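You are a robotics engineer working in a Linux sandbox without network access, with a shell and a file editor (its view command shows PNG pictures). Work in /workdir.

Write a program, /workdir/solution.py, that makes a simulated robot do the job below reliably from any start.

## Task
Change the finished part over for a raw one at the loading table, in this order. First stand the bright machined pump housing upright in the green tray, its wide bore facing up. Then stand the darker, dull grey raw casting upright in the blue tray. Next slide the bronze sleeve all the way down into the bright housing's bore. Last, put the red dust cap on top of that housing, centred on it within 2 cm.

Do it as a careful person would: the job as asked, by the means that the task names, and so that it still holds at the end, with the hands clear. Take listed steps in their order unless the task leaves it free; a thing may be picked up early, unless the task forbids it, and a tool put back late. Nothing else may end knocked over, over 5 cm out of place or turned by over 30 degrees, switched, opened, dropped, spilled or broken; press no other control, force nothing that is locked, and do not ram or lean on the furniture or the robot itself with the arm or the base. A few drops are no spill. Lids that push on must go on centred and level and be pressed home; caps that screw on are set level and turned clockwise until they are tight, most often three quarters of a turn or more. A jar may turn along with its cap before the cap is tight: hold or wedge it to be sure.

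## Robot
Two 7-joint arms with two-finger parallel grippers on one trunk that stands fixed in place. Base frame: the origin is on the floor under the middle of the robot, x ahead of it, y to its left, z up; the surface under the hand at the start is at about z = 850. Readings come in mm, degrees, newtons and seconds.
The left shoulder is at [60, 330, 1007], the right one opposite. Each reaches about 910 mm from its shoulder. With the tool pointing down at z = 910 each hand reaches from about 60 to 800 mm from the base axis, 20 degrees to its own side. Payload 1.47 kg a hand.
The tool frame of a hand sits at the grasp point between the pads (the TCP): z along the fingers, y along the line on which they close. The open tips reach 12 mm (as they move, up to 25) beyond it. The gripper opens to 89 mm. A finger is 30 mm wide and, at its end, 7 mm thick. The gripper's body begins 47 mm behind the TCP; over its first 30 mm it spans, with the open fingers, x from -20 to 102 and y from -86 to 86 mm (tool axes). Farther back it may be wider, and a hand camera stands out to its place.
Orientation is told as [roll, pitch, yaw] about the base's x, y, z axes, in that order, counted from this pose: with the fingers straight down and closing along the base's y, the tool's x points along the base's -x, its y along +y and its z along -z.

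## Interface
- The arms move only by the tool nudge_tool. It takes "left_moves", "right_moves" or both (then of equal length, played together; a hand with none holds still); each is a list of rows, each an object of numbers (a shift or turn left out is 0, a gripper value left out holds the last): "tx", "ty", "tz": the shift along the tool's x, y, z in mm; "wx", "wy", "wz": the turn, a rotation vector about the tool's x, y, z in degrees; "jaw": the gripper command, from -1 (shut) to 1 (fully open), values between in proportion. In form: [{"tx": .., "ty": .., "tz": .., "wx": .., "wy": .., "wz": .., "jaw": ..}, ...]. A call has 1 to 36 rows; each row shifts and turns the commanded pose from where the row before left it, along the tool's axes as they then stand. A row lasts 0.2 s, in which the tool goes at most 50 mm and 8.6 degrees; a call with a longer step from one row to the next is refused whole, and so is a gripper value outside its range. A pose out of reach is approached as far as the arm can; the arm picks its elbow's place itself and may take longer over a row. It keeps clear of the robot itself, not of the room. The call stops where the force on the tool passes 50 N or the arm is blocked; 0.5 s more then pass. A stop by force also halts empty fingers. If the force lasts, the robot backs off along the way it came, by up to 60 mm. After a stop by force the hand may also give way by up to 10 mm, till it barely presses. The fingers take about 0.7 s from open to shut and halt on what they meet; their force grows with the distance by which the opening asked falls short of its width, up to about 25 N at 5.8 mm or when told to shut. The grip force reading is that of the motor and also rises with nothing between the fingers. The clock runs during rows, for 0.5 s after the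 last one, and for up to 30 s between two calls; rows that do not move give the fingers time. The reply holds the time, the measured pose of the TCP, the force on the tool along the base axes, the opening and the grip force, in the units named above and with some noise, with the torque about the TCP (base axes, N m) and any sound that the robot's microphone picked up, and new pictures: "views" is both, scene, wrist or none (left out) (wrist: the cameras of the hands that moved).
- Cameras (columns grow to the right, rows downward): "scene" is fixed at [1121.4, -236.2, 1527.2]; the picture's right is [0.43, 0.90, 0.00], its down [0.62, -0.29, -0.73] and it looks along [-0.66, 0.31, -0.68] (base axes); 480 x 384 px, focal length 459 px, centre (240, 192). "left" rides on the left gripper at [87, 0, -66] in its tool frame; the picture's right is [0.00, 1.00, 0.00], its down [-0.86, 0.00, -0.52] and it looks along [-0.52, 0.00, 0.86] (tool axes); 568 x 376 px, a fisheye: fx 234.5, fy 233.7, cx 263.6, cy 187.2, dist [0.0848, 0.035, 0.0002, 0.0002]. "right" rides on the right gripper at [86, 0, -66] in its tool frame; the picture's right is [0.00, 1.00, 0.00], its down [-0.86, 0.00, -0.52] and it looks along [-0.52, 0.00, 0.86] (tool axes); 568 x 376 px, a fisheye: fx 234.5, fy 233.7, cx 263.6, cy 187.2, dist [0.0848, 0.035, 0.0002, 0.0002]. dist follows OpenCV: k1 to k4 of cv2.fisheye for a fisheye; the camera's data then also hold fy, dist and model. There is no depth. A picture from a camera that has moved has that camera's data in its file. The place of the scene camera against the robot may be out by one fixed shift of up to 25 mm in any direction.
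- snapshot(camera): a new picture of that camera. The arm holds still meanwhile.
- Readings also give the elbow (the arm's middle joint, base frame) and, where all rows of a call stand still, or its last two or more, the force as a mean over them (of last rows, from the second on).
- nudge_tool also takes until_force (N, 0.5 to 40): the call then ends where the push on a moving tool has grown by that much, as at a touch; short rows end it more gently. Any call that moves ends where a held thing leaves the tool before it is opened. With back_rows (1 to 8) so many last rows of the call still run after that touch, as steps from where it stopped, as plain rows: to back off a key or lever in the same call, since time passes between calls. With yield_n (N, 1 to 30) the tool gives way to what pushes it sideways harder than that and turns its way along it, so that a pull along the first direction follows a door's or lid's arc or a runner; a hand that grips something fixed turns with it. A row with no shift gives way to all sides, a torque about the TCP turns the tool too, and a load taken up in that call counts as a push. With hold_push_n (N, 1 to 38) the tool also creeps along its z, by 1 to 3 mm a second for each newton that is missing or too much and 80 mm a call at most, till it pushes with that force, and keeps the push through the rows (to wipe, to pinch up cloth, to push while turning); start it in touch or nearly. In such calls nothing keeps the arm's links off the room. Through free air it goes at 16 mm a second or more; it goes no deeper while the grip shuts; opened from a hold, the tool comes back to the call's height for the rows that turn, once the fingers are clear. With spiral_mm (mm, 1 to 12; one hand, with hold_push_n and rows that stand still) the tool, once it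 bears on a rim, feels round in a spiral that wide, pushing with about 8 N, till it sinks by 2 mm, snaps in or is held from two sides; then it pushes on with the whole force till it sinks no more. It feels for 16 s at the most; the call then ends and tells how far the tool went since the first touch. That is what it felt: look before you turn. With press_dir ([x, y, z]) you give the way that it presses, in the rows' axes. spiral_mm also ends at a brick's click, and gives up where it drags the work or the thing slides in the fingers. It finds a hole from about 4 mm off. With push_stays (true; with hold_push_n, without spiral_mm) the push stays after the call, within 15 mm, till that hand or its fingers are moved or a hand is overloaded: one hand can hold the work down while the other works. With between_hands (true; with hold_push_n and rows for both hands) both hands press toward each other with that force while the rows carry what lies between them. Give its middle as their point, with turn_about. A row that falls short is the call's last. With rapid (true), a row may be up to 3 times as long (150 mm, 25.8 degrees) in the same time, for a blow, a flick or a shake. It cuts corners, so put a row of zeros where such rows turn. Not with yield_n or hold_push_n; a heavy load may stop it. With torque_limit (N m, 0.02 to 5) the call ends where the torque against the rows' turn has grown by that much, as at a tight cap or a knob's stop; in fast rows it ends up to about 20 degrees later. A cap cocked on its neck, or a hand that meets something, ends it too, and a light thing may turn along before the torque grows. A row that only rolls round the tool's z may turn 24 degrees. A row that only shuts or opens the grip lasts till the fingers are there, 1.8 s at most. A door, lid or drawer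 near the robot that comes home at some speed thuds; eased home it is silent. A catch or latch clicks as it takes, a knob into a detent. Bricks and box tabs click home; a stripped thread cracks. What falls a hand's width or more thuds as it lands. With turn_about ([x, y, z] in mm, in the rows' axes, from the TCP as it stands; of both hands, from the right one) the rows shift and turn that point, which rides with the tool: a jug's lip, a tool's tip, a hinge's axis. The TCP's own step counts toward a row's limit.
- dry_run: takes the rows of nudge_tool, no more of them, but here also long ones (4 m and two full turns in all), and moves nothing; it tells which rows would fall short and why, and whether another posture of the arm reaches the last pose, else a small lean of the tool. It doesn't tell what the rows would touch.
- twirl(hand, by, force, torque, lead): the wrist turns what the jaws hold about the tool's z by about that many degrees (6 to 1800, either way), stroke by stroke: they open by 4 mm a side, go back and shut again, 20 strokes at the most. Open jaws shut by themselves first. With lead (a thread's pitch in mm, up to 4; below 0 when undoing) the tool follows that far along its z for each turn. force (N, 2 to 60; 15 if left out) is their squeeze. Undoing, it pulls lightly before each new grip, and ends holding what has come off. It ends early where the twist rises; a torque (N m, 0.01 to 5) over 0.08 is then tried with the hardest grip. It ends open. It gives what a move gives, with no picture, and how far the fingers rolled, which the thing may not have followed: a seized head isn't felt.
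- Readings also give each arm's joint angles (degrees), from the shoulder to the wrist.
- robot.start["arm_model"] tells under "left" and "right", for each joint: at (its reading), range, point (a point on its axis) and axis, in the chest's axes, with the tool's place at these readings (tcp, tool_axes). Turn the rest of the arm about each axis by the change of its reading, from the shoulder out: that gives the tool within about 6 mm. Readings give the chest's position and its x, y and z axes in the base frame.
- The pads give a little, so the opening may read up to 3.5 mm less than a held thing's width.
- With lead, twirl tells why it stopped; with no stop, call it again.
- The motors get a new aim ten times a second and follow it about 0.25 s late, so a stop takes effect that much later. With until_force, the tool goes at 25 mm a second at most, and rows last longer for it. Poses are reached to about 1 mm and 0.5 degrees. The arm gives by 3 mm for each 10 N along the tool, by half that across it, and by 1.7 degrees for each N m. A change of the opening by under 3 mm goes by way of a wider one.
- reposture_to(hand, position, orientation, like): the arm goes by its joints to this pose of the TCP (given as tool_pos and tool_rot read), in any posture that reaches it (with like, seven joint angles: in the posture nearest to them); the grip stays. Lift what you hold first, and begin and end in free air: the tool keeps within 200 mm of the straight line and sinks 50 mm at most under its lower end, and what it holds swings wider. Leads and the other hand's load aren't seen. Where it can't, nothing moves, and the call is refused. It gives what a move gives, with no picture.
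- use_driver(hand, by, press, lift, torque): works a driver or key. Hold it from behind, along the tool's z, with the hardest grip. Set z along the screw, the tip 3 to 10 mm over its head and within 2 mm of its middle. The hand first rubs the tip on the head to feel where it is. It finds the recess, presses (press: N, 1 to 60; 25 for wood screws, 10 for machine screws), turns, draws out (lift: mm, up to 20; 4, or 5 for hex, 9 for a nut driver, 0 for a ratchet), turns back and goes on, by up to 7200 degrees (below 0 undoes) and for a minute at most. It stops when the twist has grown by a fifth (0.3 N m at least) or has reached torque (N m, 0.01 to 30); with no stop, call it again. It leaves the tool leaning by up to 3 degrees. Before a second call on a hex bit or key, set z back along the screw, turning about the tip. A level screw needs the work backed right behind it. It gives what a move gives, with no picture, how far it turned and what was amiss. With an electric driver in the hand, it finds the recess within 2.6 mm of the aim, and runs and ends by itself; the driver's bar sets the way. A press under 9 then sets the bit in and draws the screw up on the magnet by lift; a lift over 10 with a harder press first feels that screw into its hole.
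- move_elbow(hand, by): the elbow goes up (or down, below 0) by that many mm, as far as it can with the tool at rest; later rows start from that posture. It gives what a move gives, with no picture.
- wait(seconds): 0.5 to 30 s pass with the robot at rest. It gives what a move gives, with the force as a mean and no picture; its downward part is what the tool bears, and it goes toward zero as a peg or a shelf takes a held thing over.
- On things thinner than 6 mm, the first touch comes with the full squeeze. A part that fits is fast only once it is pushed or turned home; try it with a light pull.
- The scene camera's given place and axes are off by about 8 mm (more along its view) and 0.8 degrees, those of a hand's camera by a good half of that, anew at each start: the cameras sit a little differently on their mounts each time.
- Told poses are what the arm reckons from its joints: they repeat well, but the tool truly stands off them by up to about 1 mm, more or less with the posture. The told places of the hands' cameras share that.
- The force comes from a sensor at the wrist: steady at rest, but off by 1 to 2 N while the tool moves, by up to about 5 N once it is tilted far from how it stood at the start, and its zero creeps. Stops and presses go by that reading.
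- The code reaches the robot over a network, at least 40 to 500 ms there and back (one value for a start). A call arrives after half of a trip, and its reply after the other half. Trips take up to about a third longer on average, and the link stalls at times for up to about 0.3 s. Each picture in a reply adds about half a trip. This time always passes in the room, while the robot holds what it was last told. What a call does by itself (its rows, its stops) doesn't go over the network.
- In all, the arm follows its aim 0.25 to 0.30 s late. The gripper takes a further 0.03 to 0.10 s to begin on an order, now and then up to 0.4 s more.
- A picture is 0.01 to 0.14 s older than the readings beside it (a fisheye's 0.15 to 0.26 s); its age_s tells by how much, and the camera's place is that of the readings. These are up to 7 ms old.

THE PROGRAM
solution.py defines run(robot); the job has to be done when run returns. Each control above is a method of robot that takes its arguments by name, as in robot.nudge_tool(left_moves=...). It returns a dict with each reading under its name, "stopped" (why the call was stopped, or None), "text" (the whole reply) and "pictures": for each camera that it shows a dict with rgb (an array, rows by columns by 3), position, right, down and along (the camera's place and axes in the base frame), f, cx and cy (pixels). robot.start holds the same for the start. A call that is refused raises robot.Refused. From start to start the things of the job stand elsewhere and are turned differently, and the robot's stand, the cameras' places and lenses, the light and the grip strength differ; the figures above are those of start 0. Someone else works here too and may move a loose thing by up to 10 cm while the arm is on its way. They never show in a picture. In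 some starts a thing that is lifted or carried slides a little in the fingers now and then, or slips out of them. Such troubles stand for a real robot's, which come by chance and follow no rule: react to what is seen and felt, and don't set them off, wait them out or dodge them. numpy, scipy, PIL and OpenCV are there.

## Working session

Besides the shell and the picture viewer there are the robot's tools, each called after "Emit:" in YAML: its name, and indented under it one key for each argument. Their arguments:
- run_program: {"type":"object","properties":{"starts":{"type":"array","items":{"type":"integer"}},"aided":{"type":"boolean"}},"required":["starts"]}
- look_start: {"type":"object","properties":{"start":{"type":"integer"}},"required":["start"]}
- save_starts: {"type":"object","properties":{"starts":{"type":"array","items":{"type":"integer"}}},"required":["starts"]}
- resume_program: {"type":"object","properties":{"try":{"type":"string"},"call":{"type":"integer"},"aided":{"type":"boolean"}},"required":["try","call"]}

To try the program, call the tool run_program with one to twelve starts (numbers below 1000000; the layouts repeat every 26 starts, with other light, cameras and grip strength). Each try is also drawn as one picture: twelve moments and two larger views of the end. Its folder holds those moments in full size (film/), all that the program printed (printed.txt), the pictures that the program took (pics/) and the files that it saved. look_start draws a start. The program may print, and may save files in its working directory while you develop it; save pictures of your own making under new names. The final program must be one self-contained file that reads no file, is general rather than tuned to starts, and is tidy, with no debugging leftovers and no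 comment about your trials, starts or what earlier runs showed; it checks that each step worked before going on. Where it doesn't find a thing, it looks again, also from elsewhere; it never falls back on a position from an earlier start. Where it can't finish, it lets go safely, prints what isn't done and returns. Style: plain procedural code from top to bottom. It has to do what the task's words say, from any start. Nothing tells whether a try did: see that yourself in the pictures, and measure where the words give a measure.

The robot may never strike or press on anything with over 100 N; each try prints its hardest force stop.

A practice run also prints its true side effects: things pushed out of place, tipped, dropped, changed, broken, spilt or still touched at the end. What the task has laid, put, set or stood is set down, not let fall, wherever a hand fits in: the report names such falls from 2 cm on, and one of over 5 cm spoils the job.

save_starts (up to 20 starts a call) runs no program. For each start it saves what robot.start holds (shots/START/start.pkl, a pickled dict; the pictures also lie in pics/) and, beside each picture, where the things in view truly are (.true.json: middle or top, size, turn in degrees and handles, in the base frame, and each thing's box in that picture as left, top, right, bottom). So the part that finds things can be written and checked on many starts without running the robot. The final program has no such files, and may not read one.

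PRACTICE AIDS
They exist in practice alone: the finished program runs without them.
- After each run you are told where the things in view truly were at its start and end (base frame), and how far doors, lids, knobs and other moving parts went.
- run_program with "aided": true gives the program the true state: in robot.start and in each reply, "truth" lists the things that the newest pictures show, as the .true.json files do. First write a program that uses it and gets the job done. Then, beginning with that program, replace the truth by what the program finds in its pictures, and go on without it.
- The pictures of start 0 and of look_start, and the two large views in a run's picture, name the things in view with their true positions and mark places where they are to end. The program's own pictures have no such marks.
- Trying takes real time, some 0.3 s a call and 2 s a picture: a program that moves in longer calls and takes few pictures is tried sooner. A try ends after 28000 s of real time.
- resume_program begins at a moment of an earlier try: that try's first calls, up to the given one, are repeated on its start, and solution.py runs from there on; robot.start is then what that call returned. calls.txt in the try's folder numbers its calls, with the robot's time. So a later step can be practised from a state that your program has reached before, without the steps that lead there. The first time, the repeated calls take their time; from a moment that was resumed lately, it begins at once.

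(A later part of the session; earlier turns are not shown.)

```bash
cd /workdir/dev; cat p_find.py p_plan.py
```

```text
# ---------------------------------------------------------------- finding things

def nearer_hand(point):
    return min(SHOULDER, key=lambda hand: flat(point - SHOULDER[hand]))


def beyond_tray(tray, points):
    """How far points lie outside a tray's outer wall; below 0 they are inside it."""
    over = np.abs((points - tray['middle']) @ tray['axes'])[..., :2] - TRAY_HALF
    return np.linalg.norm(np.maximum(over, 0), axis=-1) + np.minimum(over.max(-1), 0)


def standing_at(cell, name, point):
    """Where the face of a thing is that stands at this point, on the table or in a tray."""
    in_tray = any(beyond_tray(tray, point) < 0 for tray in cell['trays'].values())
    return at_height(point, (TRAY_FLOOR if in_tray else TABLE) + THINGS[name]['rim'])


def along_sight(view, point, level):
    """The point at this level that the view shows in the same place."""
    ray = point - view['position']
    return view['position'] + ray * (level - view['position'][2]) / ray[2]


def bore_share(name, face):
    """The share of a fitted outline that lies on edges, or 0 where its bore is not this part's."""
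    return face['share'] * (abs(np.divide(*face['radii']) - np.divide(*THINGS[name]['circles'])) < 0.016)


def shows_thing(view, name, face):
    """Tells whether a fitted face is this thing's.

    The housing is told from the casting by its bore, which machining has made wider, or by the
    sleeve in it.
    """
    if name not in TWIN:
        return face['share'] > 0.45
    mouth = circle_points(face['centre'], upright_frame(face['axis']), 34.8, 0.0, np.arange(0.0, 360.0, 10.0))
    if colour_of('sleeve', sample(view['image'], project(view, mouth))).mean() > 0.4:
        return name == 'housing' and face['share'] > 0.45
    twin = fit_face([view], face_outline(TWIN[name]), face['centre'], face['axis'])
    return bore_share(name, face) > max(0.45, bore_share(TWIN[name], twin))


def notice(cell, view, name, near, half, least=0.5):
    """Note where a thing stands upright within half of a point; tells whether the view shows it.

    From afar the two edges of the sleeve's rim blur into one; there its ring and colour have to do.
    """
    for score, centre in best_rings(view, name, standing_at(cell, name, near), half, 2.0 if half > 40 else 1.0):
        if score < least:
            break
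        face = best_face(view, name, along_sight(view, centre, standing_at(cell, name, centre)[2]))
        centre = standing_at(cell, name, face['centre'])
        DBG('notice', name, 'score %.2f share %.2f' % (score, face['share']), face['centre'], face['radii'])
        blurred = name == 'sleeve' and score > 0.6 and np.linalg.norm(centre - view['position']) > 330
        if abs(face['centre'][2] - centre[2]) < 12 and (blurred or shows_thing(view, name, face)):
            cell['things'][name] = dict(centre=centre, axis=UP, turn=turn_of(view, name, face))
            return True
    return False


def search(cell, wanted):
    """Look over the table from one place after another till the wanted thing or tray is known."""
    for target, swing in LOOKOUTS:
        if wanted in cell['things'] or wanted in cell['trays']:
            return True
        target = at_height(target, TABLE)
        view = look_at(cell, nearer_hand(target), target, 420.0, swing, leans=(20, 30, 10, 40))
        if view is None:
            continue
        for colour in ('blue', 'green'):
            tray = None if colour in cell['trays'] else rough_tray(view, colour)
            if tray:
                cell['trays'][colour] = tray
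        for name in THINGS:
            if name not in cell['things']:
                notice(cell, view, name, at_height(WORK_MIDDLE, TABLE), WORK_HALF, 0.7 if name == 'cap' else 0.55)
    return wanted in cell['things'] or wanted in cell['trays']


def calibrate(cell, hand):
    """Work out how a hand's camera sits on its mount, from five views of the sleeve or the cap."""
    for _ in range(3):
        names = [name for name in ('sleeve', 'cap') if search(cell, name)]
        if not names:
            return
        name = min(names, key=lambda name: flat(cell['things'][name]['centre'] - SHOULDER[hand]))
        target = cell['things'][name]['centre']
        views, centres = [], []
        for distance, swing, aside in ((190, 100, 30), (190, 0, -30), (190, -100, 0), (300, -60, 110), (300, 40, -110)):
            view = look_at(cell, hand, target, distance, swing, (0, 10, 20, 30), aside)
            if view is None:
                continue
            score, centre = max((best_rings(view, name, target + z * UP, 32, 1.0)[0] for z in range(-24, 25, 6)),
                                key=lambda found: found[0])
            if score < 0.4:
                break
            views.append(view)
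            centres.append(best_face(view, name, centre, play=(50, 8, 1.0))['centre'])
        if len(views) >= 4:
            mount, miss = fit_mount(views, name, centres, target[2])
            DBG('mount', hand, name, mount, '%.2f' % miss)
            if miss < 0.8:
                cell['mount'][hand] = mount
                return
        del cell['things'][name]
    print('The %s camera is used as it is told.' % hand)


def stands_level(view, name, thing):
    """Tells whether a close view shows a thing's face at the height and tilt that it has when it stands."""
    face = fit_face([view], face_outline(name), thing['centre'], play=(50, 8, 0.01 if name == 'cap' else 5))
    DBG('level', name, face['centre'] - thing['centre'], np.degrees(face['axis'][:2]))
    return abs(face['centre'][2] - thing['centre'][2]) < 5 and flat(face['axis']) < (0.07 if name in TWIN else 0.2)


def locate_fallen(cell, name):
    """Find a thing near its last place that leans, lies or stands on something, from views all round."""
    near = at_height(cell['things'][name]['centre'], TABLE + 60)
    views = [look_at(cell, nearer_hand(near), near, 260.0, swing, (-20, -10, 0, 15, 30))
             for swing in (140, 85, 30, -30, -85, -140)]
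    views = [view for view in views if view]
    for face in tilted_faces(views, name, near)[:12]:
        shown = facing(views, face['centre'], face['axis'])
        DBG('fallen', name, face['centre'], np.degrees(np.arccos(face['axis'][2])), '%.2f' % face['share'], face['radii'], len(shown))
        if shown and shows_thing(shown[0], name, face):
            cell['things'][name] = dict(centre=face['centre'], axis=face['axis'], turn=turn_of(shown[0], name, face))
            return True
    return False


def locate(cell, name):
    """Measure a thing from close above, and search for it where it has gone; tells whether it can be taken."""
    for swing in (0.0, 0.0, 50.0, -50.0):
        if not search(cell, name):
            break
        before = cell['things'][name]
        view = look_at(cell, nearer_hand(before['centre']), before['centre'], 170.0, swing)
        if view and notice(cell, view, name, before['centre'], 130.0, 0.4):
            if flat(cell['things'][name]['centre'] - before['centre']) > 40:
                continue
            if stands_level(view, name, cell['things'][name]):
                return True
        cell['things'][name] = before
        if locate_fallen(cell, name):
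            lies = cell['things'][name]['axis'][2] < 0.5
            if lies:
                print('The %s lies on its side.' % name)
            return not lies
        del cell['things'][name]
    print('The %s is not to be found.' % name)
    return False


def locate_tray(cell, colour):
    """Measure a tray from above, and look again at what stands in it."""
    for swing in (0.0, 0.0, 40.0, -40.0):
        if not search(cell, colour):
            break
        aim = at_height(cell['trays'][colour]['middle'], TRAY_RIM)
        hand = nearer_hand(aim)
        view = look_at(cell, hand, aim - 40 * unit(outward(hand, aim)), 300.0, swing, (25, 32, 40, 48))
        tray = view and fit_tray(view, colour, aim)
        DBG('tray', colour, tray and (tray['middle'], round(bearing(tray['axes'][:, 0]), 1)))
        if not tray:
            del cell['trays'][colour]
            continue
        cell['trays'][colour] = tray
        if flat(tray['middle'] - aim) < 50:
            for name in TWIN:
                notice(cell, view, name, tray['middle'], 130.0, 0.6)
            return True
    print('The %s tray is not to be found.' % colour)
    return False


# ---------------------------------------------------------------- planning

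def hand_points(opening):
    """Corners of the fingers, the gripper's body and the wrist, in the tool's axes."""
    tip, inner = tip_reach(opening), opening / 2
    profile = ((inner, tip), (inner + 8, tip), (inner + 16, tip - 28), (inner + 30, tip - 45))
    fingers = [(x, side * y, z) for x in (-15, 15) for side in (-1, 1) for y, z in profile]
    body = [(x, y, -47.0) for x in range(-20, 103, 20) for y in range(-86, 87, 43)]
    wrist = [(x, y, z) for x in (-50, 50) for y in (-50, 50) for z in (-120, -200)]
    return np.array(fingers + body + wrist)


def room_for_hand(cell, tcp, axes, opening, ignore):
    """The least gap between a hand at this pose and the trays' walls or the other things."""
    points = tcp + hand_points(opening) @ axes.T
    gaps = [np.maximum(np.abs(beyond_tray(tray, points) + TRAY_WALL / 2) - TRAY_WALL / 2, points[:, 2] - TRAY_RIM)
            for tray in cell['trays'].values()]
    gaps += [np.maximum(np.linalg.norm((points - thing['centre'])[:, :2], axis=1) - THINGS[name]['spread'],
                        points[:, 2] - top_of(name, thing))
             for name, thing in cell['things'].items() if name not in ignore]
    return float(min(np.min(gaps), 2 * (points[:, 2].min() - TRAY_FLOOR)))


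def strain(cell, hand, tcp, axes, opening, ignore):
    """Cost of a pose for want of reach or room; infinite where it cannot be had."""
    reach = min(reach_to_spare(hand, tcp + z * UP, axes) for z in (0.0, 50.0))
    gap = room_for_hand(cell, tcp, axes, opening, ignore) if reach > 3 else 0.0
    return max(0.0, 30 - reach) + 3 * max(0.0, 15 - gap) if gap > 2 else np.inf


def tipping(hand, point, angle):
    """The turn that points upright fingers outward by this angle and so brings the wrist nearer."""
    return turned(angle * unit(outward(hand, point) - 90))


def grips_on(cell, name, hand):
    """The ways to take a thing, each as (cost, tcp, axes, the axes with it upright).

    The heavy parts are pinched deep by their wall and line up with the fingers. The sleeve is
    taken across its top and the cap by its fin; these two keep their tilt in a leaning hand.
    """
    thing = cell['things'][name]
    centre, turn, frame = thing['centre'], thing['turn'], upright_frame(thing['axis'])
    grips = []
    if name in TWIN:
        for wall, cost in WALLS:
            tcp = centre + frame @ (face_radius(name) * unit(turn + wall) - 8 * UP)
            for side in (-90, 90):
                axes = axes_of([turn + wall + side, 0, 0])
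                for tip in (0, 5, 10, 15):
                    grips.append((cost + 12 * tip, tcp, tipping(hand, tcp, tip) @ frame @ axes, axes))
        return grips
    for lean in (0.0, 8.0, 16.0, 24.0):
        for heading in (turn, turn + 180) if name == 'cap' else range(0, 360, 20):
            axes = axes_of([heading, lean, 0])
            tips = ((3.0 if name == 'cap' else -28.0) + 15 * np.sin(np.radians(lean))) * UP
            tcp = centre + frame @ (tips - tip_reach(THINGS[name]['width']) * axes[:, 2])
            grips.append((1.5 * lean, tcp, frame @ axes, axes))
    return grips


def best_plan(cell, name, spots, onto=None, limit=np.inf):
    """The easiest way for one hand to take a thing to one of the (cost, spot) pairs, or None."""
    centre, opening, rim = cell['things'][name]['centre'], THINGS[name]['jaw'], THINGS[name]['rim']
    frame = upright_frame(cell['things'][name]['axis'])
    picks = [(cost + strain(cell, hand, tcp, axes, opening, [name]), hand, tcp, axes, upright)
             for hand in SHOULDER for cost, tcp, axes, upright in grips_on(cell, name, hand)]
    picks.sort(key=lambda pick: pick[0])
    landings = [(cost + 12 * tip, spot, tip) for cost, spot in spots for tip in ((0, 3, 6) if name in TWIN else (0,))]
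    best = dict(cost=limit)
    for spot_cost, spot, tip in sorted(landings, key=lambda landing: landing[0]):
        for pick_cost, hand, tcp, axes, upright in picks:
            if spot_cost + pick_cost >= best['cost']:
                break
            if flat(spot - SHOULDER[hand]) > 800 and name in TWIN:
                continue
            lean = tipping(hand, spot, tip)
            goal = spot + rim * (lean @ UP - UP) + 48 * flat(lean @ UP) * UP
            for turn in np.arange(-180.0, 180.0, 15.0):
                spin = lean @ turned(turn * UP)
                there = goal + spin @ frame.T @ (tcp - centre), spin @ upright
                heading = heading_for(hand, *there)
                cost = (spot_cost + pick_cost + 0.08 * abs(heading - heading_for(hand, tcp, axes))
                        + 0.08 * abs(heading - outward(hand, spot)))
                if cost < best['cost']:
                    cost += strain(cell, hand, *there, opening, [name, onto])
                if cost < best['cost']:
                    best = dict(cost=cost, name=name, hand=hand, origin=centre, tcp=tcp, axes=axes, upright=upright,
                                spot=spot, goal=goal, end_axes=there[1], end_axis=lean @ UP, halfway=False)
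    DBG('plan', name, *([best['hand'], 'cost %.0f' % best['cost'], best['tcp'], attitude_of(best['axes']), best['spot'], attitude_of(best['end_axes'])] if 'hand' in best else []))
    return best if 'hand' in best else None


def gap_to_others(cell, name, spot):
    return min([flat(spot - thing['centre']) - THINGS[other]['spread'] - THINGS[name]['spread']
                for other, thing in cell['things'].items() if other != name], default=np.inf)


def tray_spots(cell, name, colour):
    """Free places in a tray, each as (cost, spot): the roomier and the nearer, the cheaper."""
    tray, spots = cell['trays'][colour], []
    free = TRAY_HALF - TRAY_WALL - THINGS[name]['spread']
    for x in np.linspace(7 - free[0], free[0] - 7, 9):
        for y in np.linspace(7 - free[1], free[1] - 7, 9):
            spot = standing_at(cell, name, tray['middle'] + tray['axes'] @ [x, y, 0])
            gap = gap_to_others(cell, name, spot)
            if gap > 6:
                wall = min(free[0] - abs(x), free[1] - abs(y))
                far = flat(spot - SHOULDER[nearer_hand(spot)])
                spots.append((max(0, 25 - wall) + 0.7 * max(0, 45 - gap) + 0.3 * max(0, far - 620), spot))
    return spots


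def table_spots(cell, name):
    """Bare places on the table beside the trays at which both hands can take a thing."""
    middle = np.array([450.0, 0.0, TABLE])
    view = look_at(cell, nearer_hand(cell['things'][name]['centre']), middle, 380.0, leans=(25,))
    if view is None:
        return []
    image, seen, points = plan_view(view, middle, 330, 2.0)
    shade = np.sqrt(cv2.GaussianBlur(image, (0, 0), 1.2) + 4)
    slope = np.sqrt(sum(cv2.Sobel(shade, cv2.CV_32F, *order, scale=1 / 8) ** 2 for order in ((1, 0), (0, 1))).sum(-1))
    from_trays = np.min([beyond_tray(tray, points) for tray in cell['trays'].values()], axis=0)
    bare = seen & (slope < 0.45) & (from_trays > 0)
    labels = cv2.connectedComponents(bare.astype(np.uint8), connectivity=4)[1]
    table = labels == np.bincount(labels[bare & (from_trays < 40)], minlength=1).argmax()
    room = 2.0 * cv2.distanceTransform((table & bare).astype(np.uint8), cv2.DIST_L2, 5) - THINGS[name]['spread']
    DBGIMG('bare', image, table)
    spots = []
    for point, gap in zip(points[::8, ::8].reshape(-1, 3), room[::8, ::8].ravel()):
        spot = standing_at(cell, name, point)
        gap = min(gap, gap_to_others(cell, name, spot) - 10)
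        far = max(flat(spot - shoulder) for shoulder in SHOULDER.values())
        if gap > 0 and far < 650 and flat(spot - cell['things'][name]['centre']) > 40:
            spots.append((max(0, 20 - gap) + 0.3 * max(0, far - 590)
                          + 0.05 * flat(spot - cell['things'][name]['centre']), spot))
    return spots


def plan_for(cell, name, spots, onto=None):
    """A plan to one of the spots or, where that is hard, to a place from which it is easier."""
    centre = cell['things'][name]['centre']
    plan = best_plan(cell, name, spots, onto, limit=115.0)
    if plan is None and max(flat(centre - shoulder) for shoulder in SHOULDER.values()) > 655:
        plan = best_plan(cell, name, table_spots(cell, name))
        if plan:
            return dict(plan, halfway=True)
    return plan or best_plan(cell, name, spots, onto)


def plan_aside(cell, name, colour):
    """A plan that makes room in a tray by moving the part in it into a corner, or None."""
    if not locate(cell, name):
        return None
    middle = cell['trays'][colour]['middle']
    return best_plan(cell, name, [spot for spot in tray_spots(cell, name, colour) if flat(spot[1] - middle) > 75])


def carry_path(cell, held, goal, end_axes):
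    """Poses that bring a held thing over the goal: low, round the other things and not off the table."""
    hand, name = held['hand'], held['name']
    tcp, axes = tool(cell, hand)
    start = tcp + axes @ held['centre']
    first = np.array([heading_for(hand, tcp, axes), *attitude_of(axes)[1:]])
    last = np.array([heading_for(hand, goal - end_axes @ held['centre'], end_axes), *attitude_of(end_axes)[1:]])
    way = at_height(goal - start, 0.0)
    share = np.linspace(0.0, 1.0, 25)
    attitudes = [axes_of(first + part * (last - first)) for part in share]
    leanings = np.array(attitudes) @ held['axis']
    hang = THINGS[name]['rim'] * leanings[:, 2] + 48 * np.hypot(leanings[:, 0], leanings[:, 1])
    nearest = min(thing['centre'][0] for thing in cell['things'].values()) - 10
    best = (np.inf, None)
    for bow in (0, 40, -40, 80, -80, 120, -120, 150, -150, 180, -180):
        for inset in (0.3, 0.12, 0.02):
            aside = bow * unit(bearing(way) + 90)
            corners = np.array([start, start + inset * way + aside, start + (1 - inset) * way + aside, start + way])
            lengths = np.append(0.0, np.cumsum(np.linalg.norm(np.diff(corners, axis=0), axis=1) + 1e-6))
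            run_up = share * lengths[-1]
            points = np.array([np.interp(run_up, lengths, column) for column in corners.T]).T
            below, risk = np.full(len(share), TRAY_RIM), 4.0 * (points[:, 0] < nearest)
            for other, thing in cell['things'].items():
                near = np.linalg.norm((points - thing['centre'])[:, :2], axis=1) < THINGS[other]['spread'] + 70
                if other != name:
                    below[near] = np.maximum(below[near], top_of(other, thing))
                    risk += 2.0 * near
            below = (below - np.maximum(np.abs(run_up - run_up[:, None]) - run_up[1], 0)).max(1)
            points[:, 2] = below + CARRY_GAP + hang
            poses = [(point - axes @ held['centre'], axes) for point, axes in zip(points, attitudes)]
            reach = min(reach_to_spare(hand, *pose) for pose in poses)
            cost = lengths[-1] * (1 + (risk + 0.08 * (below - TRAY_RIM)).mean()) + 100 * max(0.0, 5 - reach)
            if cost < best[0]:
                best = cost, poses
    DBG('path', name, {o: round(min(flat(p + a @ held['centre'] - t['centre']) for p, a in best[1])) for o, t in cell['things'].items() if o != name}, 'minx', round(min(p[0] for p, a in best[1])))
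    return best[1]
```

```bash
cd /workdir/dev; cat p_task.py
```

```text
# ---------------------------------------------------------------- handling

def rise(cell, hand, by, pace=25.0):
    tcp, axes = tool(cell, hand)
    return move(cell, hand, [(tcp + by * UP, axes)], pace)


def let_go(cell, hand, opening):
    """Open the fingers and lift them clear."""
    set_jaw(cell, hand, opening)
    rise(cell, hand, max(clear_height(cell) - tool(cell, hand)[0][2], 5.0))


def set_down(cell, hand):
    """Lower whatever a hand still grips till it bears, and let go."""
    tcp, axes = tool(cell, hand)
    opening = reading(cell, hand, 'opening')
    if opening > 2 and reading(cell, hand, 'finger_force') > 10:
        move(cell, hand, [(at_height(tcp, TABLE), axes)], pace=2.5, until_force=4.0)
    let_go(cell, hand, opening + 35)


def in_fingers(cell, held):
    return reading(cell, held['hand'], 'opening') > THINGS[held['name']]['width'] - 4.5


def still_held(cell, held):
    """Tells whether a thing is still in the fingers, and notes where it has slid in them."""
    view = look(cell, held['hand'])
    if not in_fingers(cell, held):
        return False
    tcp, axes = tool(cell, held['hand'])
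    centre, axis = tcp + axes @ held['centre'], axes @ held['axis']
    fits = [fit_face([view], face_outline(held['name']), centre - slide * axis, axis, (3, 3, 4))
            for slide in (0, 3, 6, 9, 12, 16, 20)]
    face = max(fits, key=lambda fit: fit['share'])
    DBG('held', held['name'], np.array([f['share'] * 10 for f in fits]), 'moved', face['centre'] - centre, 'tilt', np.degrees(face['axis'][:2]), 'at', face['centre'])
    if face['share'] > 0.45 and (np.linalg.norm(face['centre'] - centre) > 3 or flat(face['axis'] - axis) > 0.05):
        held.update(centre=axes.T @ (face['centre'] - tcp), axis=axes.T @ face['axis'])
    return True


def pick_up(cell, plan):
    """Take a thing as planned and lift it a little; gives how it is held, or None."""
    name, hand, axes = plan['name'], plan['hand'], plan['axes']
    opening, before = THINGS[name]['jaw'], cell['things'][name]
    axis = before['axis']
    over = THINGS[name]['height'] - THINGS[name]['rim'] + 12 + tip_reach(opening) + 15 * abs(axes[:, 0] @ axis)
    back = (over - (plan['tcp'] - before['centre']) @ axis) * axis
    travel(cell, hand, plan['tcp'] + back, axes, jaw=opening)
    view = look(cell, hand)
    face = best_face(view, name, best_rings(view, name, before['centre'], 20.0, 1.0, axis)[0][1], axis)
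    moved = face['centre'] - before['centre']
    DBG('hover', name, moved, '%.2f' % face['share'])
    if face['share'] < 0.45 or np.linalg.norm(moved) > 8:
        return None
    moved -= (moved @ axis) * axis
    centre, tcp = before['centre'] + moved, plan['tcp'] + moved
    if move(cell, hand, [(tcp + back, axes), (tcp, axes)], pace=4.0, until_force=7.0):
        move(cell, hand, [(tcp + back, axes)], pace=10.0)
        let_go(cell, hand, opening)
        return None
    tcp, axes = tool(cell, hand)
    lined_up = upright_frame(axis) @ plan['upright']
    held = dict(plan, centre=lined_up.T @ (centre - tcp), axis=lined_up.T @ axis)
    if name == 'sleeve':
        held['centre'][1] = 0.0
    width = set_jaw(cell, hand, 0.0)
    if not -4.5 < width - THINGS[name]['width'] < (22 if name in TWIN else 3):
        let_go(cell, hand, opening)
        return None
    gripped = held['centre']
    if rise(cell, hand, 15.0, pace=5.0) or not still_held(cell, held):
        let_go(cell, hand, opening)
        return None
    if np.linalg.norm(held['centre'] - gripped) > 6:
        DBG('regrip')
        move(cell, hand, [(tcp, axes)], pace=2.5, until_force=2.0)
        let_go(cell, hand, opening)
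        return None
    return held


def carry(cell, held, goal, end_axes):
    """Bring a held thing over the goal; tells whether it got there in the fingers."""
    hand = held['hand']
    stopped = in_fingers(cell, held) and move(cell, hand, carry_path(cell, held, goal, end_axes), pace=22.0)
    if not stopped and still_held(cell, held):
        return True
    print('The %s %s on the way.' % (held['name'], 'met something' if in_fingers(cell, held) else 'slipped'))
    tcp, axes = tool(cell, hand)
    cell['things'][held['name']].update(centre=tcp + axes @ held['centre'], axis=UP)
    set_down(cell, hand)
    return False


def pose_for(held, goal):
    """The pose, near the planned one, at which a held thing stands as planned with its face at the goal."""
    axes = turned(np.degrees(np.cross(held['end_axes'] @ held['axis'], held['end_axis']))) @ held['end_axes']
    return goal - axes @ held['centre'], axes


def lower(cell, held, goal, force=4.0):
    """Lower a held thing toward a goal till it bears; gives how far above the goal it stopped.

    A slide in the fingers feels like a touch, so an early one counts only when it is met again.
    """
    hand = held['hand']
    tcp, axes = pose_for(held, goal)
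    move(cell, hand, [(at_height(tcp, tool(cell, hand)[0][2]), axes)], pace=20.0)
    short = np.inf
    for _ in range(4):
        move(cell, hand, [(tcp - 10 * UP, axes)], pace=2.5, until_force=force)
        before, short = short, tool(cell, hand)[0][2] - tcp[2]
        if short < 4 or before - short < 2 or not in_fingers(cell, held):
            break
    return short


def put_back(cell, held):
    """Stand a held thing where it was taken from."""
    name = held['name']
    held = dict(held, end_axes=held['axes'], end_axis=held['axes'] @ held['upright'].T @ UP)
    rise(cell, held['hand'], 15.0, pace=5.0)
    if carry(cell, held, held['origin'], held['end_axes']):
        lower(cell, held, held['origin'])
        let_go(cell, held['hand'], THINGS[name]['jaw'])


def transfer(cell, plan):
    """Take a thing to the planned spot and set it down, or back where something is in the way."""
    name = plan['name']
    held = pick_up(cell, plan)
    if held is None or not carry(cell, held, plan['goal'], plan['end_axes']):
        return
    short = lower(cell, held, plan['goal'])
    DBG('lowered', name, 'short %.1f' % short)
    if short > 20:
        put_back(cell, held)
        return
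    let_go(cell, held['hand'], THINGS[name]['jaw'])
    cell['things'][name].update(centre=plan['spot'], axis=UP)


def stands_in(cell, name, colour):
    """Tells whether a part, as last seen, stands upright on the floor of a tray."""
    thing = cell['things'][name]
    return (beyond_tray(cell['trays'][colour], thing['centre']) < -TRAY_WALL - 45 and flat(thing['axis']) < 0.05
            and thing['centre'][2] < TRAY_FLOOR + THINGS[name]['rim'] + 4)


def stand_in_tray(cell, name, colour):
    """Stand a part upright in a tray, by way of the table where one hand cannot do it alone."""
    for _ in range(ATTEMPTS):
        if not (locate_tray(cell, colour) and locate(cell, name)):
            return False
        if stands_in(cell, name, colour):
            return True
        spots = tray_spots(cell, name, colour)
        plan = plan_for(cell, name, spots) if spots else plan_aside(cell, TWIN[name], colour)
        if plan is None:
            print('No hand can bring the %s into the %s tray.' % (name, colour))
            return False
        transfer(cell, plan)
    return False


def bring_to_housing(cell, name):
    """Fetch the sleeve or the cap and hold it beside the housing's top; gives how it is held, or None.

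    Where the housing has left its tray or the hand's reach meanwhile, the thing goes back. A housing
    that cannot be stood in its tray again is struck from the known things.
    """
    above = THINGS[name]['rim'] * UP
    plan = plan_for(cell, name, [(0.0, cell['things']['housing']['centre'] + above)], 'housing')
    if plan is None or plan['halfway']:
        if plan:
            transfer(cell, plan)
        return None
    held = pick_up(cell, plan)
    back = 70 * unit(bearing(plan['end_axes'][:, 0]))
    if held is None or not carry(cell, held, plan['spot'] - back, plan['end_axes']):
        return None
    view = view_in(cell, cell['reply'], held['hand'])
    if (any(notice(cell, view, 'housing', plan['spot'], half, 0.2) for half in (30.0, 110.0))
            and stands_in(cell, 'housing', 'green')
            and reach_to_spare(held['hand'], *pose_for(held, cell['things']['housing']['centre'] + above)) > -5):
        return held
    put_back(cell, held)
    if not stand_in_tray(cell, 'housing', 'green'):
        cell['things'].pop('housing', None)
    return None


# ---------------------------------------------------------------- the sleeve

def bear_down(cell, held, force, rows=(), rest=3, **options):
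    """Push along a held thing's axis with this force while the rows play."""
    nudge(cell, held['hand'], list(rows) + [{'tz': 0.0}] * rest, hold_push_n=force,
          press_dir=[-float(part) for part in held['axis']], **options)


def measure_on_face(cell, held):
    """Rest the sleeve on the housing, a little toward the camera, and measure both in one picture.

    The camera's errors are then the same for both. Gives the bore's centre and, in the tool's
    axes, the middle of the sleeve's foot; None where the picture does not show them.
    """
    hand, housing = held['hand'], cell['things']['housing']
    heading = bearing(held['end_axes'][:, 0])
    if abs(lower(cell, held, housing['centre'] + 4 * unit(heading) + 54 * UP, force=1.5)) > 8:
        return None
    bear_down(cell, held, 2.5, views='wrist')
    view = view_in(cell, cell['reply'], hand)
    tcp, axes = tool(cell, hand)
    foot = at_height(tcp + axes @ (held['centre'] - 54 * held['axis']), housing['centre'][2])
    flange = heading + np.arange(-100.0, 101.0, 2.0)
    flange = flange[np.abs(wrap(flange[:, None] - LUGS - housing['turn'])).min(1) > 9]
    in_sight = np.degrees(np.arccos(37.0 / max(flat(view['position'] - foot), 42.0))) - 8
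    edge = heading + np.arange(-in_sight, in_sight, 2.0)
    bore, foot = (fit_face([view], (np.full(len(arc), radius), np.zeros(len(arc)), arc), centre, play=(50, 0.01, 0.01))
                  for arc, radius, centre in ((flange, 47.6, housing['centre']), (edge, 36.9, foot)))
    DBG('on face', 'H', bore['centre'], bore['radii'], '%.2f' % bore['share'], 'S', axes.T @ (foot['centre'] - tcp), foot['radii'], '%.2f' % foot['share'], 'expected', held['centre'] - 54 * held['axis'])
    if min(bore['share'], foot['share']) < 0.6:
        return None
    return bore['centre'], axes.T @ (foot['centre'] - tcp)


def foot_at(cell, held, foot):
    tcp, axes = tool(cell, held['hand'])
    return tcp + axes @ foot


def dip_into_bore(cell, held, bore, foot):
    """Dip the tilted sleeve's low edge into the bore, draw it against the wall and straighten it.

    The fit is closer than the arm can aim; this way the bore's own edge centres the sleeve.
    Gives the force with which that edge pushed it while it was tilted.
    """
    hand, level = held['hand'], pose_for(held, bore)[1]
    ahead = unit(bearing(level[:, 0]))
    tilt = max((ENTRY_TILT * ahead, -ENTRY_TILT * ahead),
               key=lambda tilt: reach_to_spare(hand, bore - turned(tilt) @ level @ foot, turned(tilt) @ level))
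    axes, low = turned(tilt) @ level, np.cross(tilt, UP) / ENTRY_TILT
    dipped = bore - axes @ foot - 3.0 * low + UP
    rise(cell, hand, 9.0, pace=3.0)
    move(cell, hand, [(dipped + 9 * UP, axes)], pace=3.0)
    nudge(cell, hand, [{'tz': 0.0}] * 3)
    free = reading(cell, hand, 'contact_force')
    move(cell, hand, [(dipped, axes)], pace=3.0)
    DBG('dip', (foot_at(cell, held, foot) - bore) @ np.array([ahead, low, UP]).T)
    bear_down(cell, held, 2.5, [{'tz': 0.0}] * 3 + [row_of(axes, 0.95 * low)] * 4)
    push = reading(cell, hand, 'contact_force') - free
    DBG('wall', (foot_at(cell, held, foot) - bore) @ np.array([ahead, low, UP]).T, 'F', push @ np.array([ahead, low, UP]).T)
    bear_down(cell, held, 4.0, [row_of(axes, turn=-tilt / 10)] * 10, turn_about=[float(part) for part in foot])
    bear_down(cell, held, 5.0)
    DBG('straight', (foot_at(cell, held, foot) - bore) @ np.array([ahead, low, UP]).T, 'F', (reading(cell, hand, 'contact_force') - free) @ np.array([ahead, low, UP]).T)
    return push


def start_in_bore(cell, held):
    """Get the sleeve's foot into the bore; gives the bore's centre and the foot, or None."""
    ahead, correction = unit(bearing(held['end_axes'][:, 0])), np.zeros(3)
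    for _ in range(4):
        measured = measure_on_face(cell, held)
        if measured is None:
            return None
        bore, foot = measured
        push = dip_into_bore(cell, held, bore + correction, foot)
        if foot_at(cell, held, foot)[2] < bore[2] - 2.0:
            return measured
        correction += np.clip(0.25 * push @ ahead, -0.6, 0.6) * ahead
        rise(cell, held['hand'], 12.0, pace=3.0)
        if not still_held(cell, held):
            return None
    return None


def slide_down(cell, held, bore, foot):
    """Push the started sleeve on till the fingertips meet the housing, rocking it where it binds; then let go."""
    hand = held['hand']
    axes = tool(cell, hand)[1]
    ahead = unit(bearing(axes[:, 0]))
    rocks = [angle * axis for axis in (np.cross(UP, ahead), ahead) * 2 for angle in (1.5, -3.0, 1.5)]
    rock = np.zeros(3)
    for _ in range(len(rocks) + 4):
        before = tool(cell, hand)[0][2]
        bear_down(cell, held, 8.0, [row_of(axes, turn=rock / 3)] * 3, rest=5, turn_about=[float(part) for part in foot])
        tcp = tool(cell, hand)[0]
        DBG('slid', rock, foot_at(cell, held, foot) - bore, 'F', reading(cell, hand, 'contact_force'))
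        binds = before - tcp[2] < 2.5
        if tcp[2] - tip_drop(axes, THINGS['sleeve']['width']) < bore[2] + 4 or (binds and not rocks):
            break
        rock = rocks.pop(0) if binds else np.zeros(3)
    cell['things']['sleeve'].update(centre=foot_at(cell, held, foot) + 54 * UP, axis=UP)
    nudge(cell, hand, [row_of(axes, 3.0 * UP)])
    let_go(cell, hand, THINGS['sleeve']['jaw'])


def on_housing(cell, name, rises):
    """Look at the housing from above for the sleeve or the cap at about these heights over its face."""
    centre = cell['things']['housing']['centre']
    view = look_at(cell, nearer_hand(centre), centre + rises[0] * UP, 170.0)
    if view is None:
        return None
    faces = []
    for height in rises:
        score, found = best_rings(view, name, centre + height * UP, 120.0, 1.5)[0]
        if score > 0.3:
            faces.append(best_face(view, name, found, play=(50, 8, 1.0)))
    face = max(faces, key=lambda face: face['share'], default=None)
    DBG('on housing', name, face and (face['centre'] - centre, np.degrees(face['axis'][:2]), face['share']))
    return face if face and face['share'] > 0.45 else None


def press_home(cell, held):
    """Press on the sleeve's rim with both fingertips till it is felt to be down; tells whether it is."""
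    hand = held['hand']
    for swing in (0.0, 90.0, -90.0, 180.0, 0.0):
        face = on_housing(cell, 'sleeve', (0, 10, 20, 30, 40, 50))
        if face is None:
            return False
        cell['things']['sleeve'] = dict(centre=face['centre'], axis=UP, turn=0.0)
        centre = at_height(face['centre'], cell['things']['housing']['centre'][2])
        axes = turned(swing * UP) @ held['end_axes']
        tcp = at_height(centre - tip_reach(60.0) * axes[:, 2], centre[2] + tip_drop(axes, 60.0))
        if reach_to_spare(hand, tcp, axes) < 3:
            continue
        travel(cell, hand, at_height(tcp, clear_height(cell)), axes, jaw=60.0)
        move(cell, hand, [(tcp - 4 * UP, axes)], pace=4.0, until_force=10.0)
        proud = tool(cell, hand)[0][2] - tcp[2]
        DBG('pressed home %.1f' % proud)
        rise(cell, hand, 20.0)
        if -2.5 < proud < 4.5:
            cell['things']['housing']['centre'] = centre
            cell['things']['sleeve']['centre'] = centre + proud * UP
            return True
    return False


# ---------------------------------------------------------------- the job

def fit_sleeve(cell):
    """Slide the sleeve all the way down into the housing's bore."""
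    for _ in range(ATTEMPTS):
        if 'housing' not in cell['things'] or not locate(cell, 'sleeve'):
            return False
        held = bring_to_housing(cell, 'sleeve')
        if held is None:
            continue
        started = start_in_bore(cell, held)
        if started:
            slide_down(cell, held, *started)
        else:
            put_back(cell, held)
        if press_home(cell, held):
            return True
    return False


def fit_cap(cell):
    """Set the cap on the middle of the housing."""
    for _ in range(ATTEMPTS):
        if 'housing' not in cell['things'] or not locate(cell, 'cap'):
            return False
        held = bring_to_housing(cell, 'cap')
        if held is None:
            continue
        goal = cell['things']['housing']['centre'] + (THINGS['cap']['rim'] + 2) * UP
        short = lower(cell, held, goal, force=3.0)
        DBG('cap short %.1f' % short)
        if short < -8:
            put_back(cell, held)
            continue
        cell['things']['cap'].update(centre=goal, axis=UP)
        let_go(cell, held['hand'], THINGS['cap']['jaw'])
        face = on_housing(cell, 'cap', (15, 8, 22))
        if face and np.linalg.norm(face['centre'] - goal) < 10:
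            return True
    return False


def run(robot):
    cell = dict(robot=robot, reply=robot.start, mount={}, things={}, trays={})
    done = 0
    try:
        calibrate(cell, 'right')
        calibrate(cell, 'left')
        if stand_in_tray(cell, 'housing', 'green'):
            done = 1
        if done == 1 and stand_in_tray(cell, 'casting', 'blue'):
            done = 2
        if done == 2 and fit_sleeve(cell):
            done = 3
        if done == 3 and fit_cap(cell):
            done = 4
        if done == 4 and stand_in_tray(cell, 'casting', 'blue'):
            done = 5
    except robot.Refused as refusal:
        print('A move was refused: %s' % refusal)
        for hand in SHOULDER:
            set_down(cell, hand)
    for hand in SHOULDER:
        park(cell, hand)
    print('Not done: ' + '; '.join(STEPS[done:]) if STEPS[done:] else 'Done.')
```

```bash
cd /workdir/dev; cat p_log.py build.sh final.sh x_abc.py ed.py; cat j4.py; ls /workdir/runs | tail -8; cat st.py
```

```text
import pickle as _pk, time as _tm
np.set_printoptions(suppress=True, legacy='1.25', precision=1, linewidth=200)
def DBG(*a): open('trace.txt', 'a').write('   # ' + ' '.join(str(x) for x in a) + '\n')
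def DBGIMG(n, image, mask): cv2.imwrite(n + '%d.png' % _tm.time(), np.hstack([np.clip(image, 0, 255)[:, :, ::-1], np.repeat(mask[..., None], 3, 2) * 255]).astype(np.uint8))
class _Spy:
    def __init__(self, robot): self._r = robot; self.start = robot.start; self.Refused = robot.Refused; self.n = 0
    def __getattr__(self, name):
        def call(**kw):
            r = getattr(self._r, name)(**kw); self.n += 1
            import sys
            f = sys._getframe(1); st = []
            while f and f.f_code.co_name != 'run': st.append(f.f_code.co_name); f = f.f_back
            tag = '<'.join(s for s in st if s not in ('nudge', '<lambda>', '<genexpr>', 'move', 'go_over', 'stand_in_tray', 'transfer', 'bring_over_housing'))[:34]
            h = 'left' if 'left_moves' in kw or kw.get('hand') == 'left' else 'right'
            if 'clock' in r:
                p, R = pose_in(r, h)
                open('trace.txt', 'a').write('%d t%.0f %s %s %s %s F%s M%s op%.1f/%.0f el%.0f J%s %s\n' % (self.n, r['clock'], tag, h[0], p, attitude_of(R), r[h + '_contact_force'], r[h + '_moment'], r[h + '_opening'], r[h + '_finger_force'], r[h + '_elbow'][2], np.round(r[h + '_joint angles']).astype(int), ' '.join(l for l in r['text'].split('\n') if ': ' not in l[:26] and 'allow a turn' not in l or 'sound' in l or 'stopped' in l)))
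            if r.get('pictures'):
                _pk.dump(dict(r, tag=tag), open('v%03d.pkl' % self.n, 'wb'))
                for t in r.get('truth', []):
                    if t['name'] in ('machined pump housing', 'raw casting', 'bronze sleeve', 'dust cap', 'green parts tray', 'blue parts tray'):
                        key = t['name']; val = (t.get('centre') or t['top'], t.get('yaw'), t.get('tilt'))
                        if _SEEN.get(key) != val: _SEEN[key] = val; open('trace.txt', 'a').write('      TRUE %s %s\n' % (t['name'], val))
            return r
        return call
_SEEN = {}
_run = run
_calibrate = calibrate
def calibrate(cell, hand):
    _calibrate(cell, hand); _pk.dump(cell['mount'], open('mount.pkl', 'wb'))
def run(robot):
    _run(_Spy(robot))
#!/bin/bash
cd /workdir/dev
cat p_head.py p_see.py p_move.py p_find.py p_plan.py p_task.py ${1:-} p_log.py > ../solution.py
python -m py_compile ../solution.py
#!/bin/bash
cd /workdir/dev
cat p_head.py p_see.py p_move.py p_find.py p_plan.py p_task.py | grep -v -E '^\s*DBG(IMG)?\(' > ../solution.py
python -m py_compile ../solution.py && wc -l ../solution.py

_DID = set()
def once(k):
    if k in _DID: return False
    _DID.add(k); return True
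_sib = start_in_bore
def start_in_bore(cell, held):
    if once('A'):
        DBG('INJECT sleeve left on face')
        return measure_on_face(cell, held)
    return _sib(cell, held)
_bth = bring_to_housing
def bring_to_housing(cell, name):
    if once('B' + name):
        h = cell['things']['housing']; m = cell['trays']['green']['middle']
        h['centre'] = h['centre'] + (90 if name == 'sleeve' else 60) * unit(bearing(m - h['centre']) + (20 if name == 'sleeve' else -30))
        DBG('INJECT belief', h['centre'])
    return _bth(cell, name)
_lower = lower
def lower(cell, held, goal, force=4.0):
    if held['name'] == 'cap' and once('C'):
        DBG('INJECT cap off')
        goal = goal + 22 * unit(200.0)
    return _lower(cell, held, goal, force)
def sub(f, a, b):
    s = open(f).read(); assert s.count(a) == 1, (f, a[:60], s.count(a)); open(f, 'w').write(s.replace(a, b))
def cut(f, a, b, new):
    s = open(f).read(); i = s.index(a); j = s.index(b, i) if b else len(s); open(f, 'w').write(s[:i] + new + s[j:])
exec(open('tv.py').read())
rows=[]; short=[]
for f in sorted(glob.glob('../runs/02*/trace.txt')):
    for l in open(f):
        m=re.match(r'\d+ t\d+ (\S+) ([lr]) \[(.*?)\] \[(.*?)\].* J\[(.*?)\](.*)',l)
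        if not m: continue
        h='left' if m[2]=='l' else 'right'; p=np.array(m[3].split(),float); a=np.array(m[4].split(),float); J=np.array(m[5].split(),float)
        rows.append((reach_to_spare(h,p,axes_of(a)),J[3],f[8:-10],m[1],J))
        if 'out of reach' in m[6] or 'short' in m[6] or 'blocked' in m[6]: short.append((f[8:-10],m[1],p,a,J,m[6][-170:].strip()))
A=np.array([r[:2] for r in rows])
for lo in range(-20,50,5):
    k=(A[:,0]>=lo)&(A[:,0]<lo+5)&(A[:,1]<100)
    if k.any(): print(lo,k.sum(),np.percentile(A[k,1],[0,50,100]))
J=np.array([r[4] for r in rows if r[2]!='029_start13']); print(J.min(0),J.max(0))
import collections
print(collections.Counter((s[0],s[1]) for s in short if s[0]!='029_start13'))
for s in [s for s in short if s[0]!='029_start13'][:8]: print(*s)
print([s[5] for s in short if s[0]=='029_start13'][:2])
st=pickle.load(open('../shots/0/start.pkl','rb')); print([j['range'] for j in st['arm_model']['left']['joints']] if 'joints' in st['arm_model']['left'] else st['arm_model']['left'])
028_start10
028_start16
028_start3
028_start9
029_start13
029_start16
029_start17
029_start9
import sys,glob,re
for d in sorted(glob.glob('../runs/%s*'%sys.argv[1])):
    T=open(d+'/trace.txt').read(); c=lambda p: len(re.findall(p,T))
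    print(d[12:], 'search',c('look<look_at<search'),'calib',c('look<look_at<calibrate'),'mount',re.findall(r'# mount \w+ (\w).*\] (\S+)',T),'picks',c('set_jaw<pick_up'),'hover',c('# hover'),'fallen',c('look<look_at<locate_fallen'),'face',c('# on face'),'slid',c('# slid'),'low',re.findall(r'# lowered \w+ short (\S+)',T),'press',re.findall(r'# pressed home (\S+)',T),'cap',re.findall(r'# cap short (\S+)',T),open(d+'/printed.txt').read().strip().replace('\n','|')[-120:])
```

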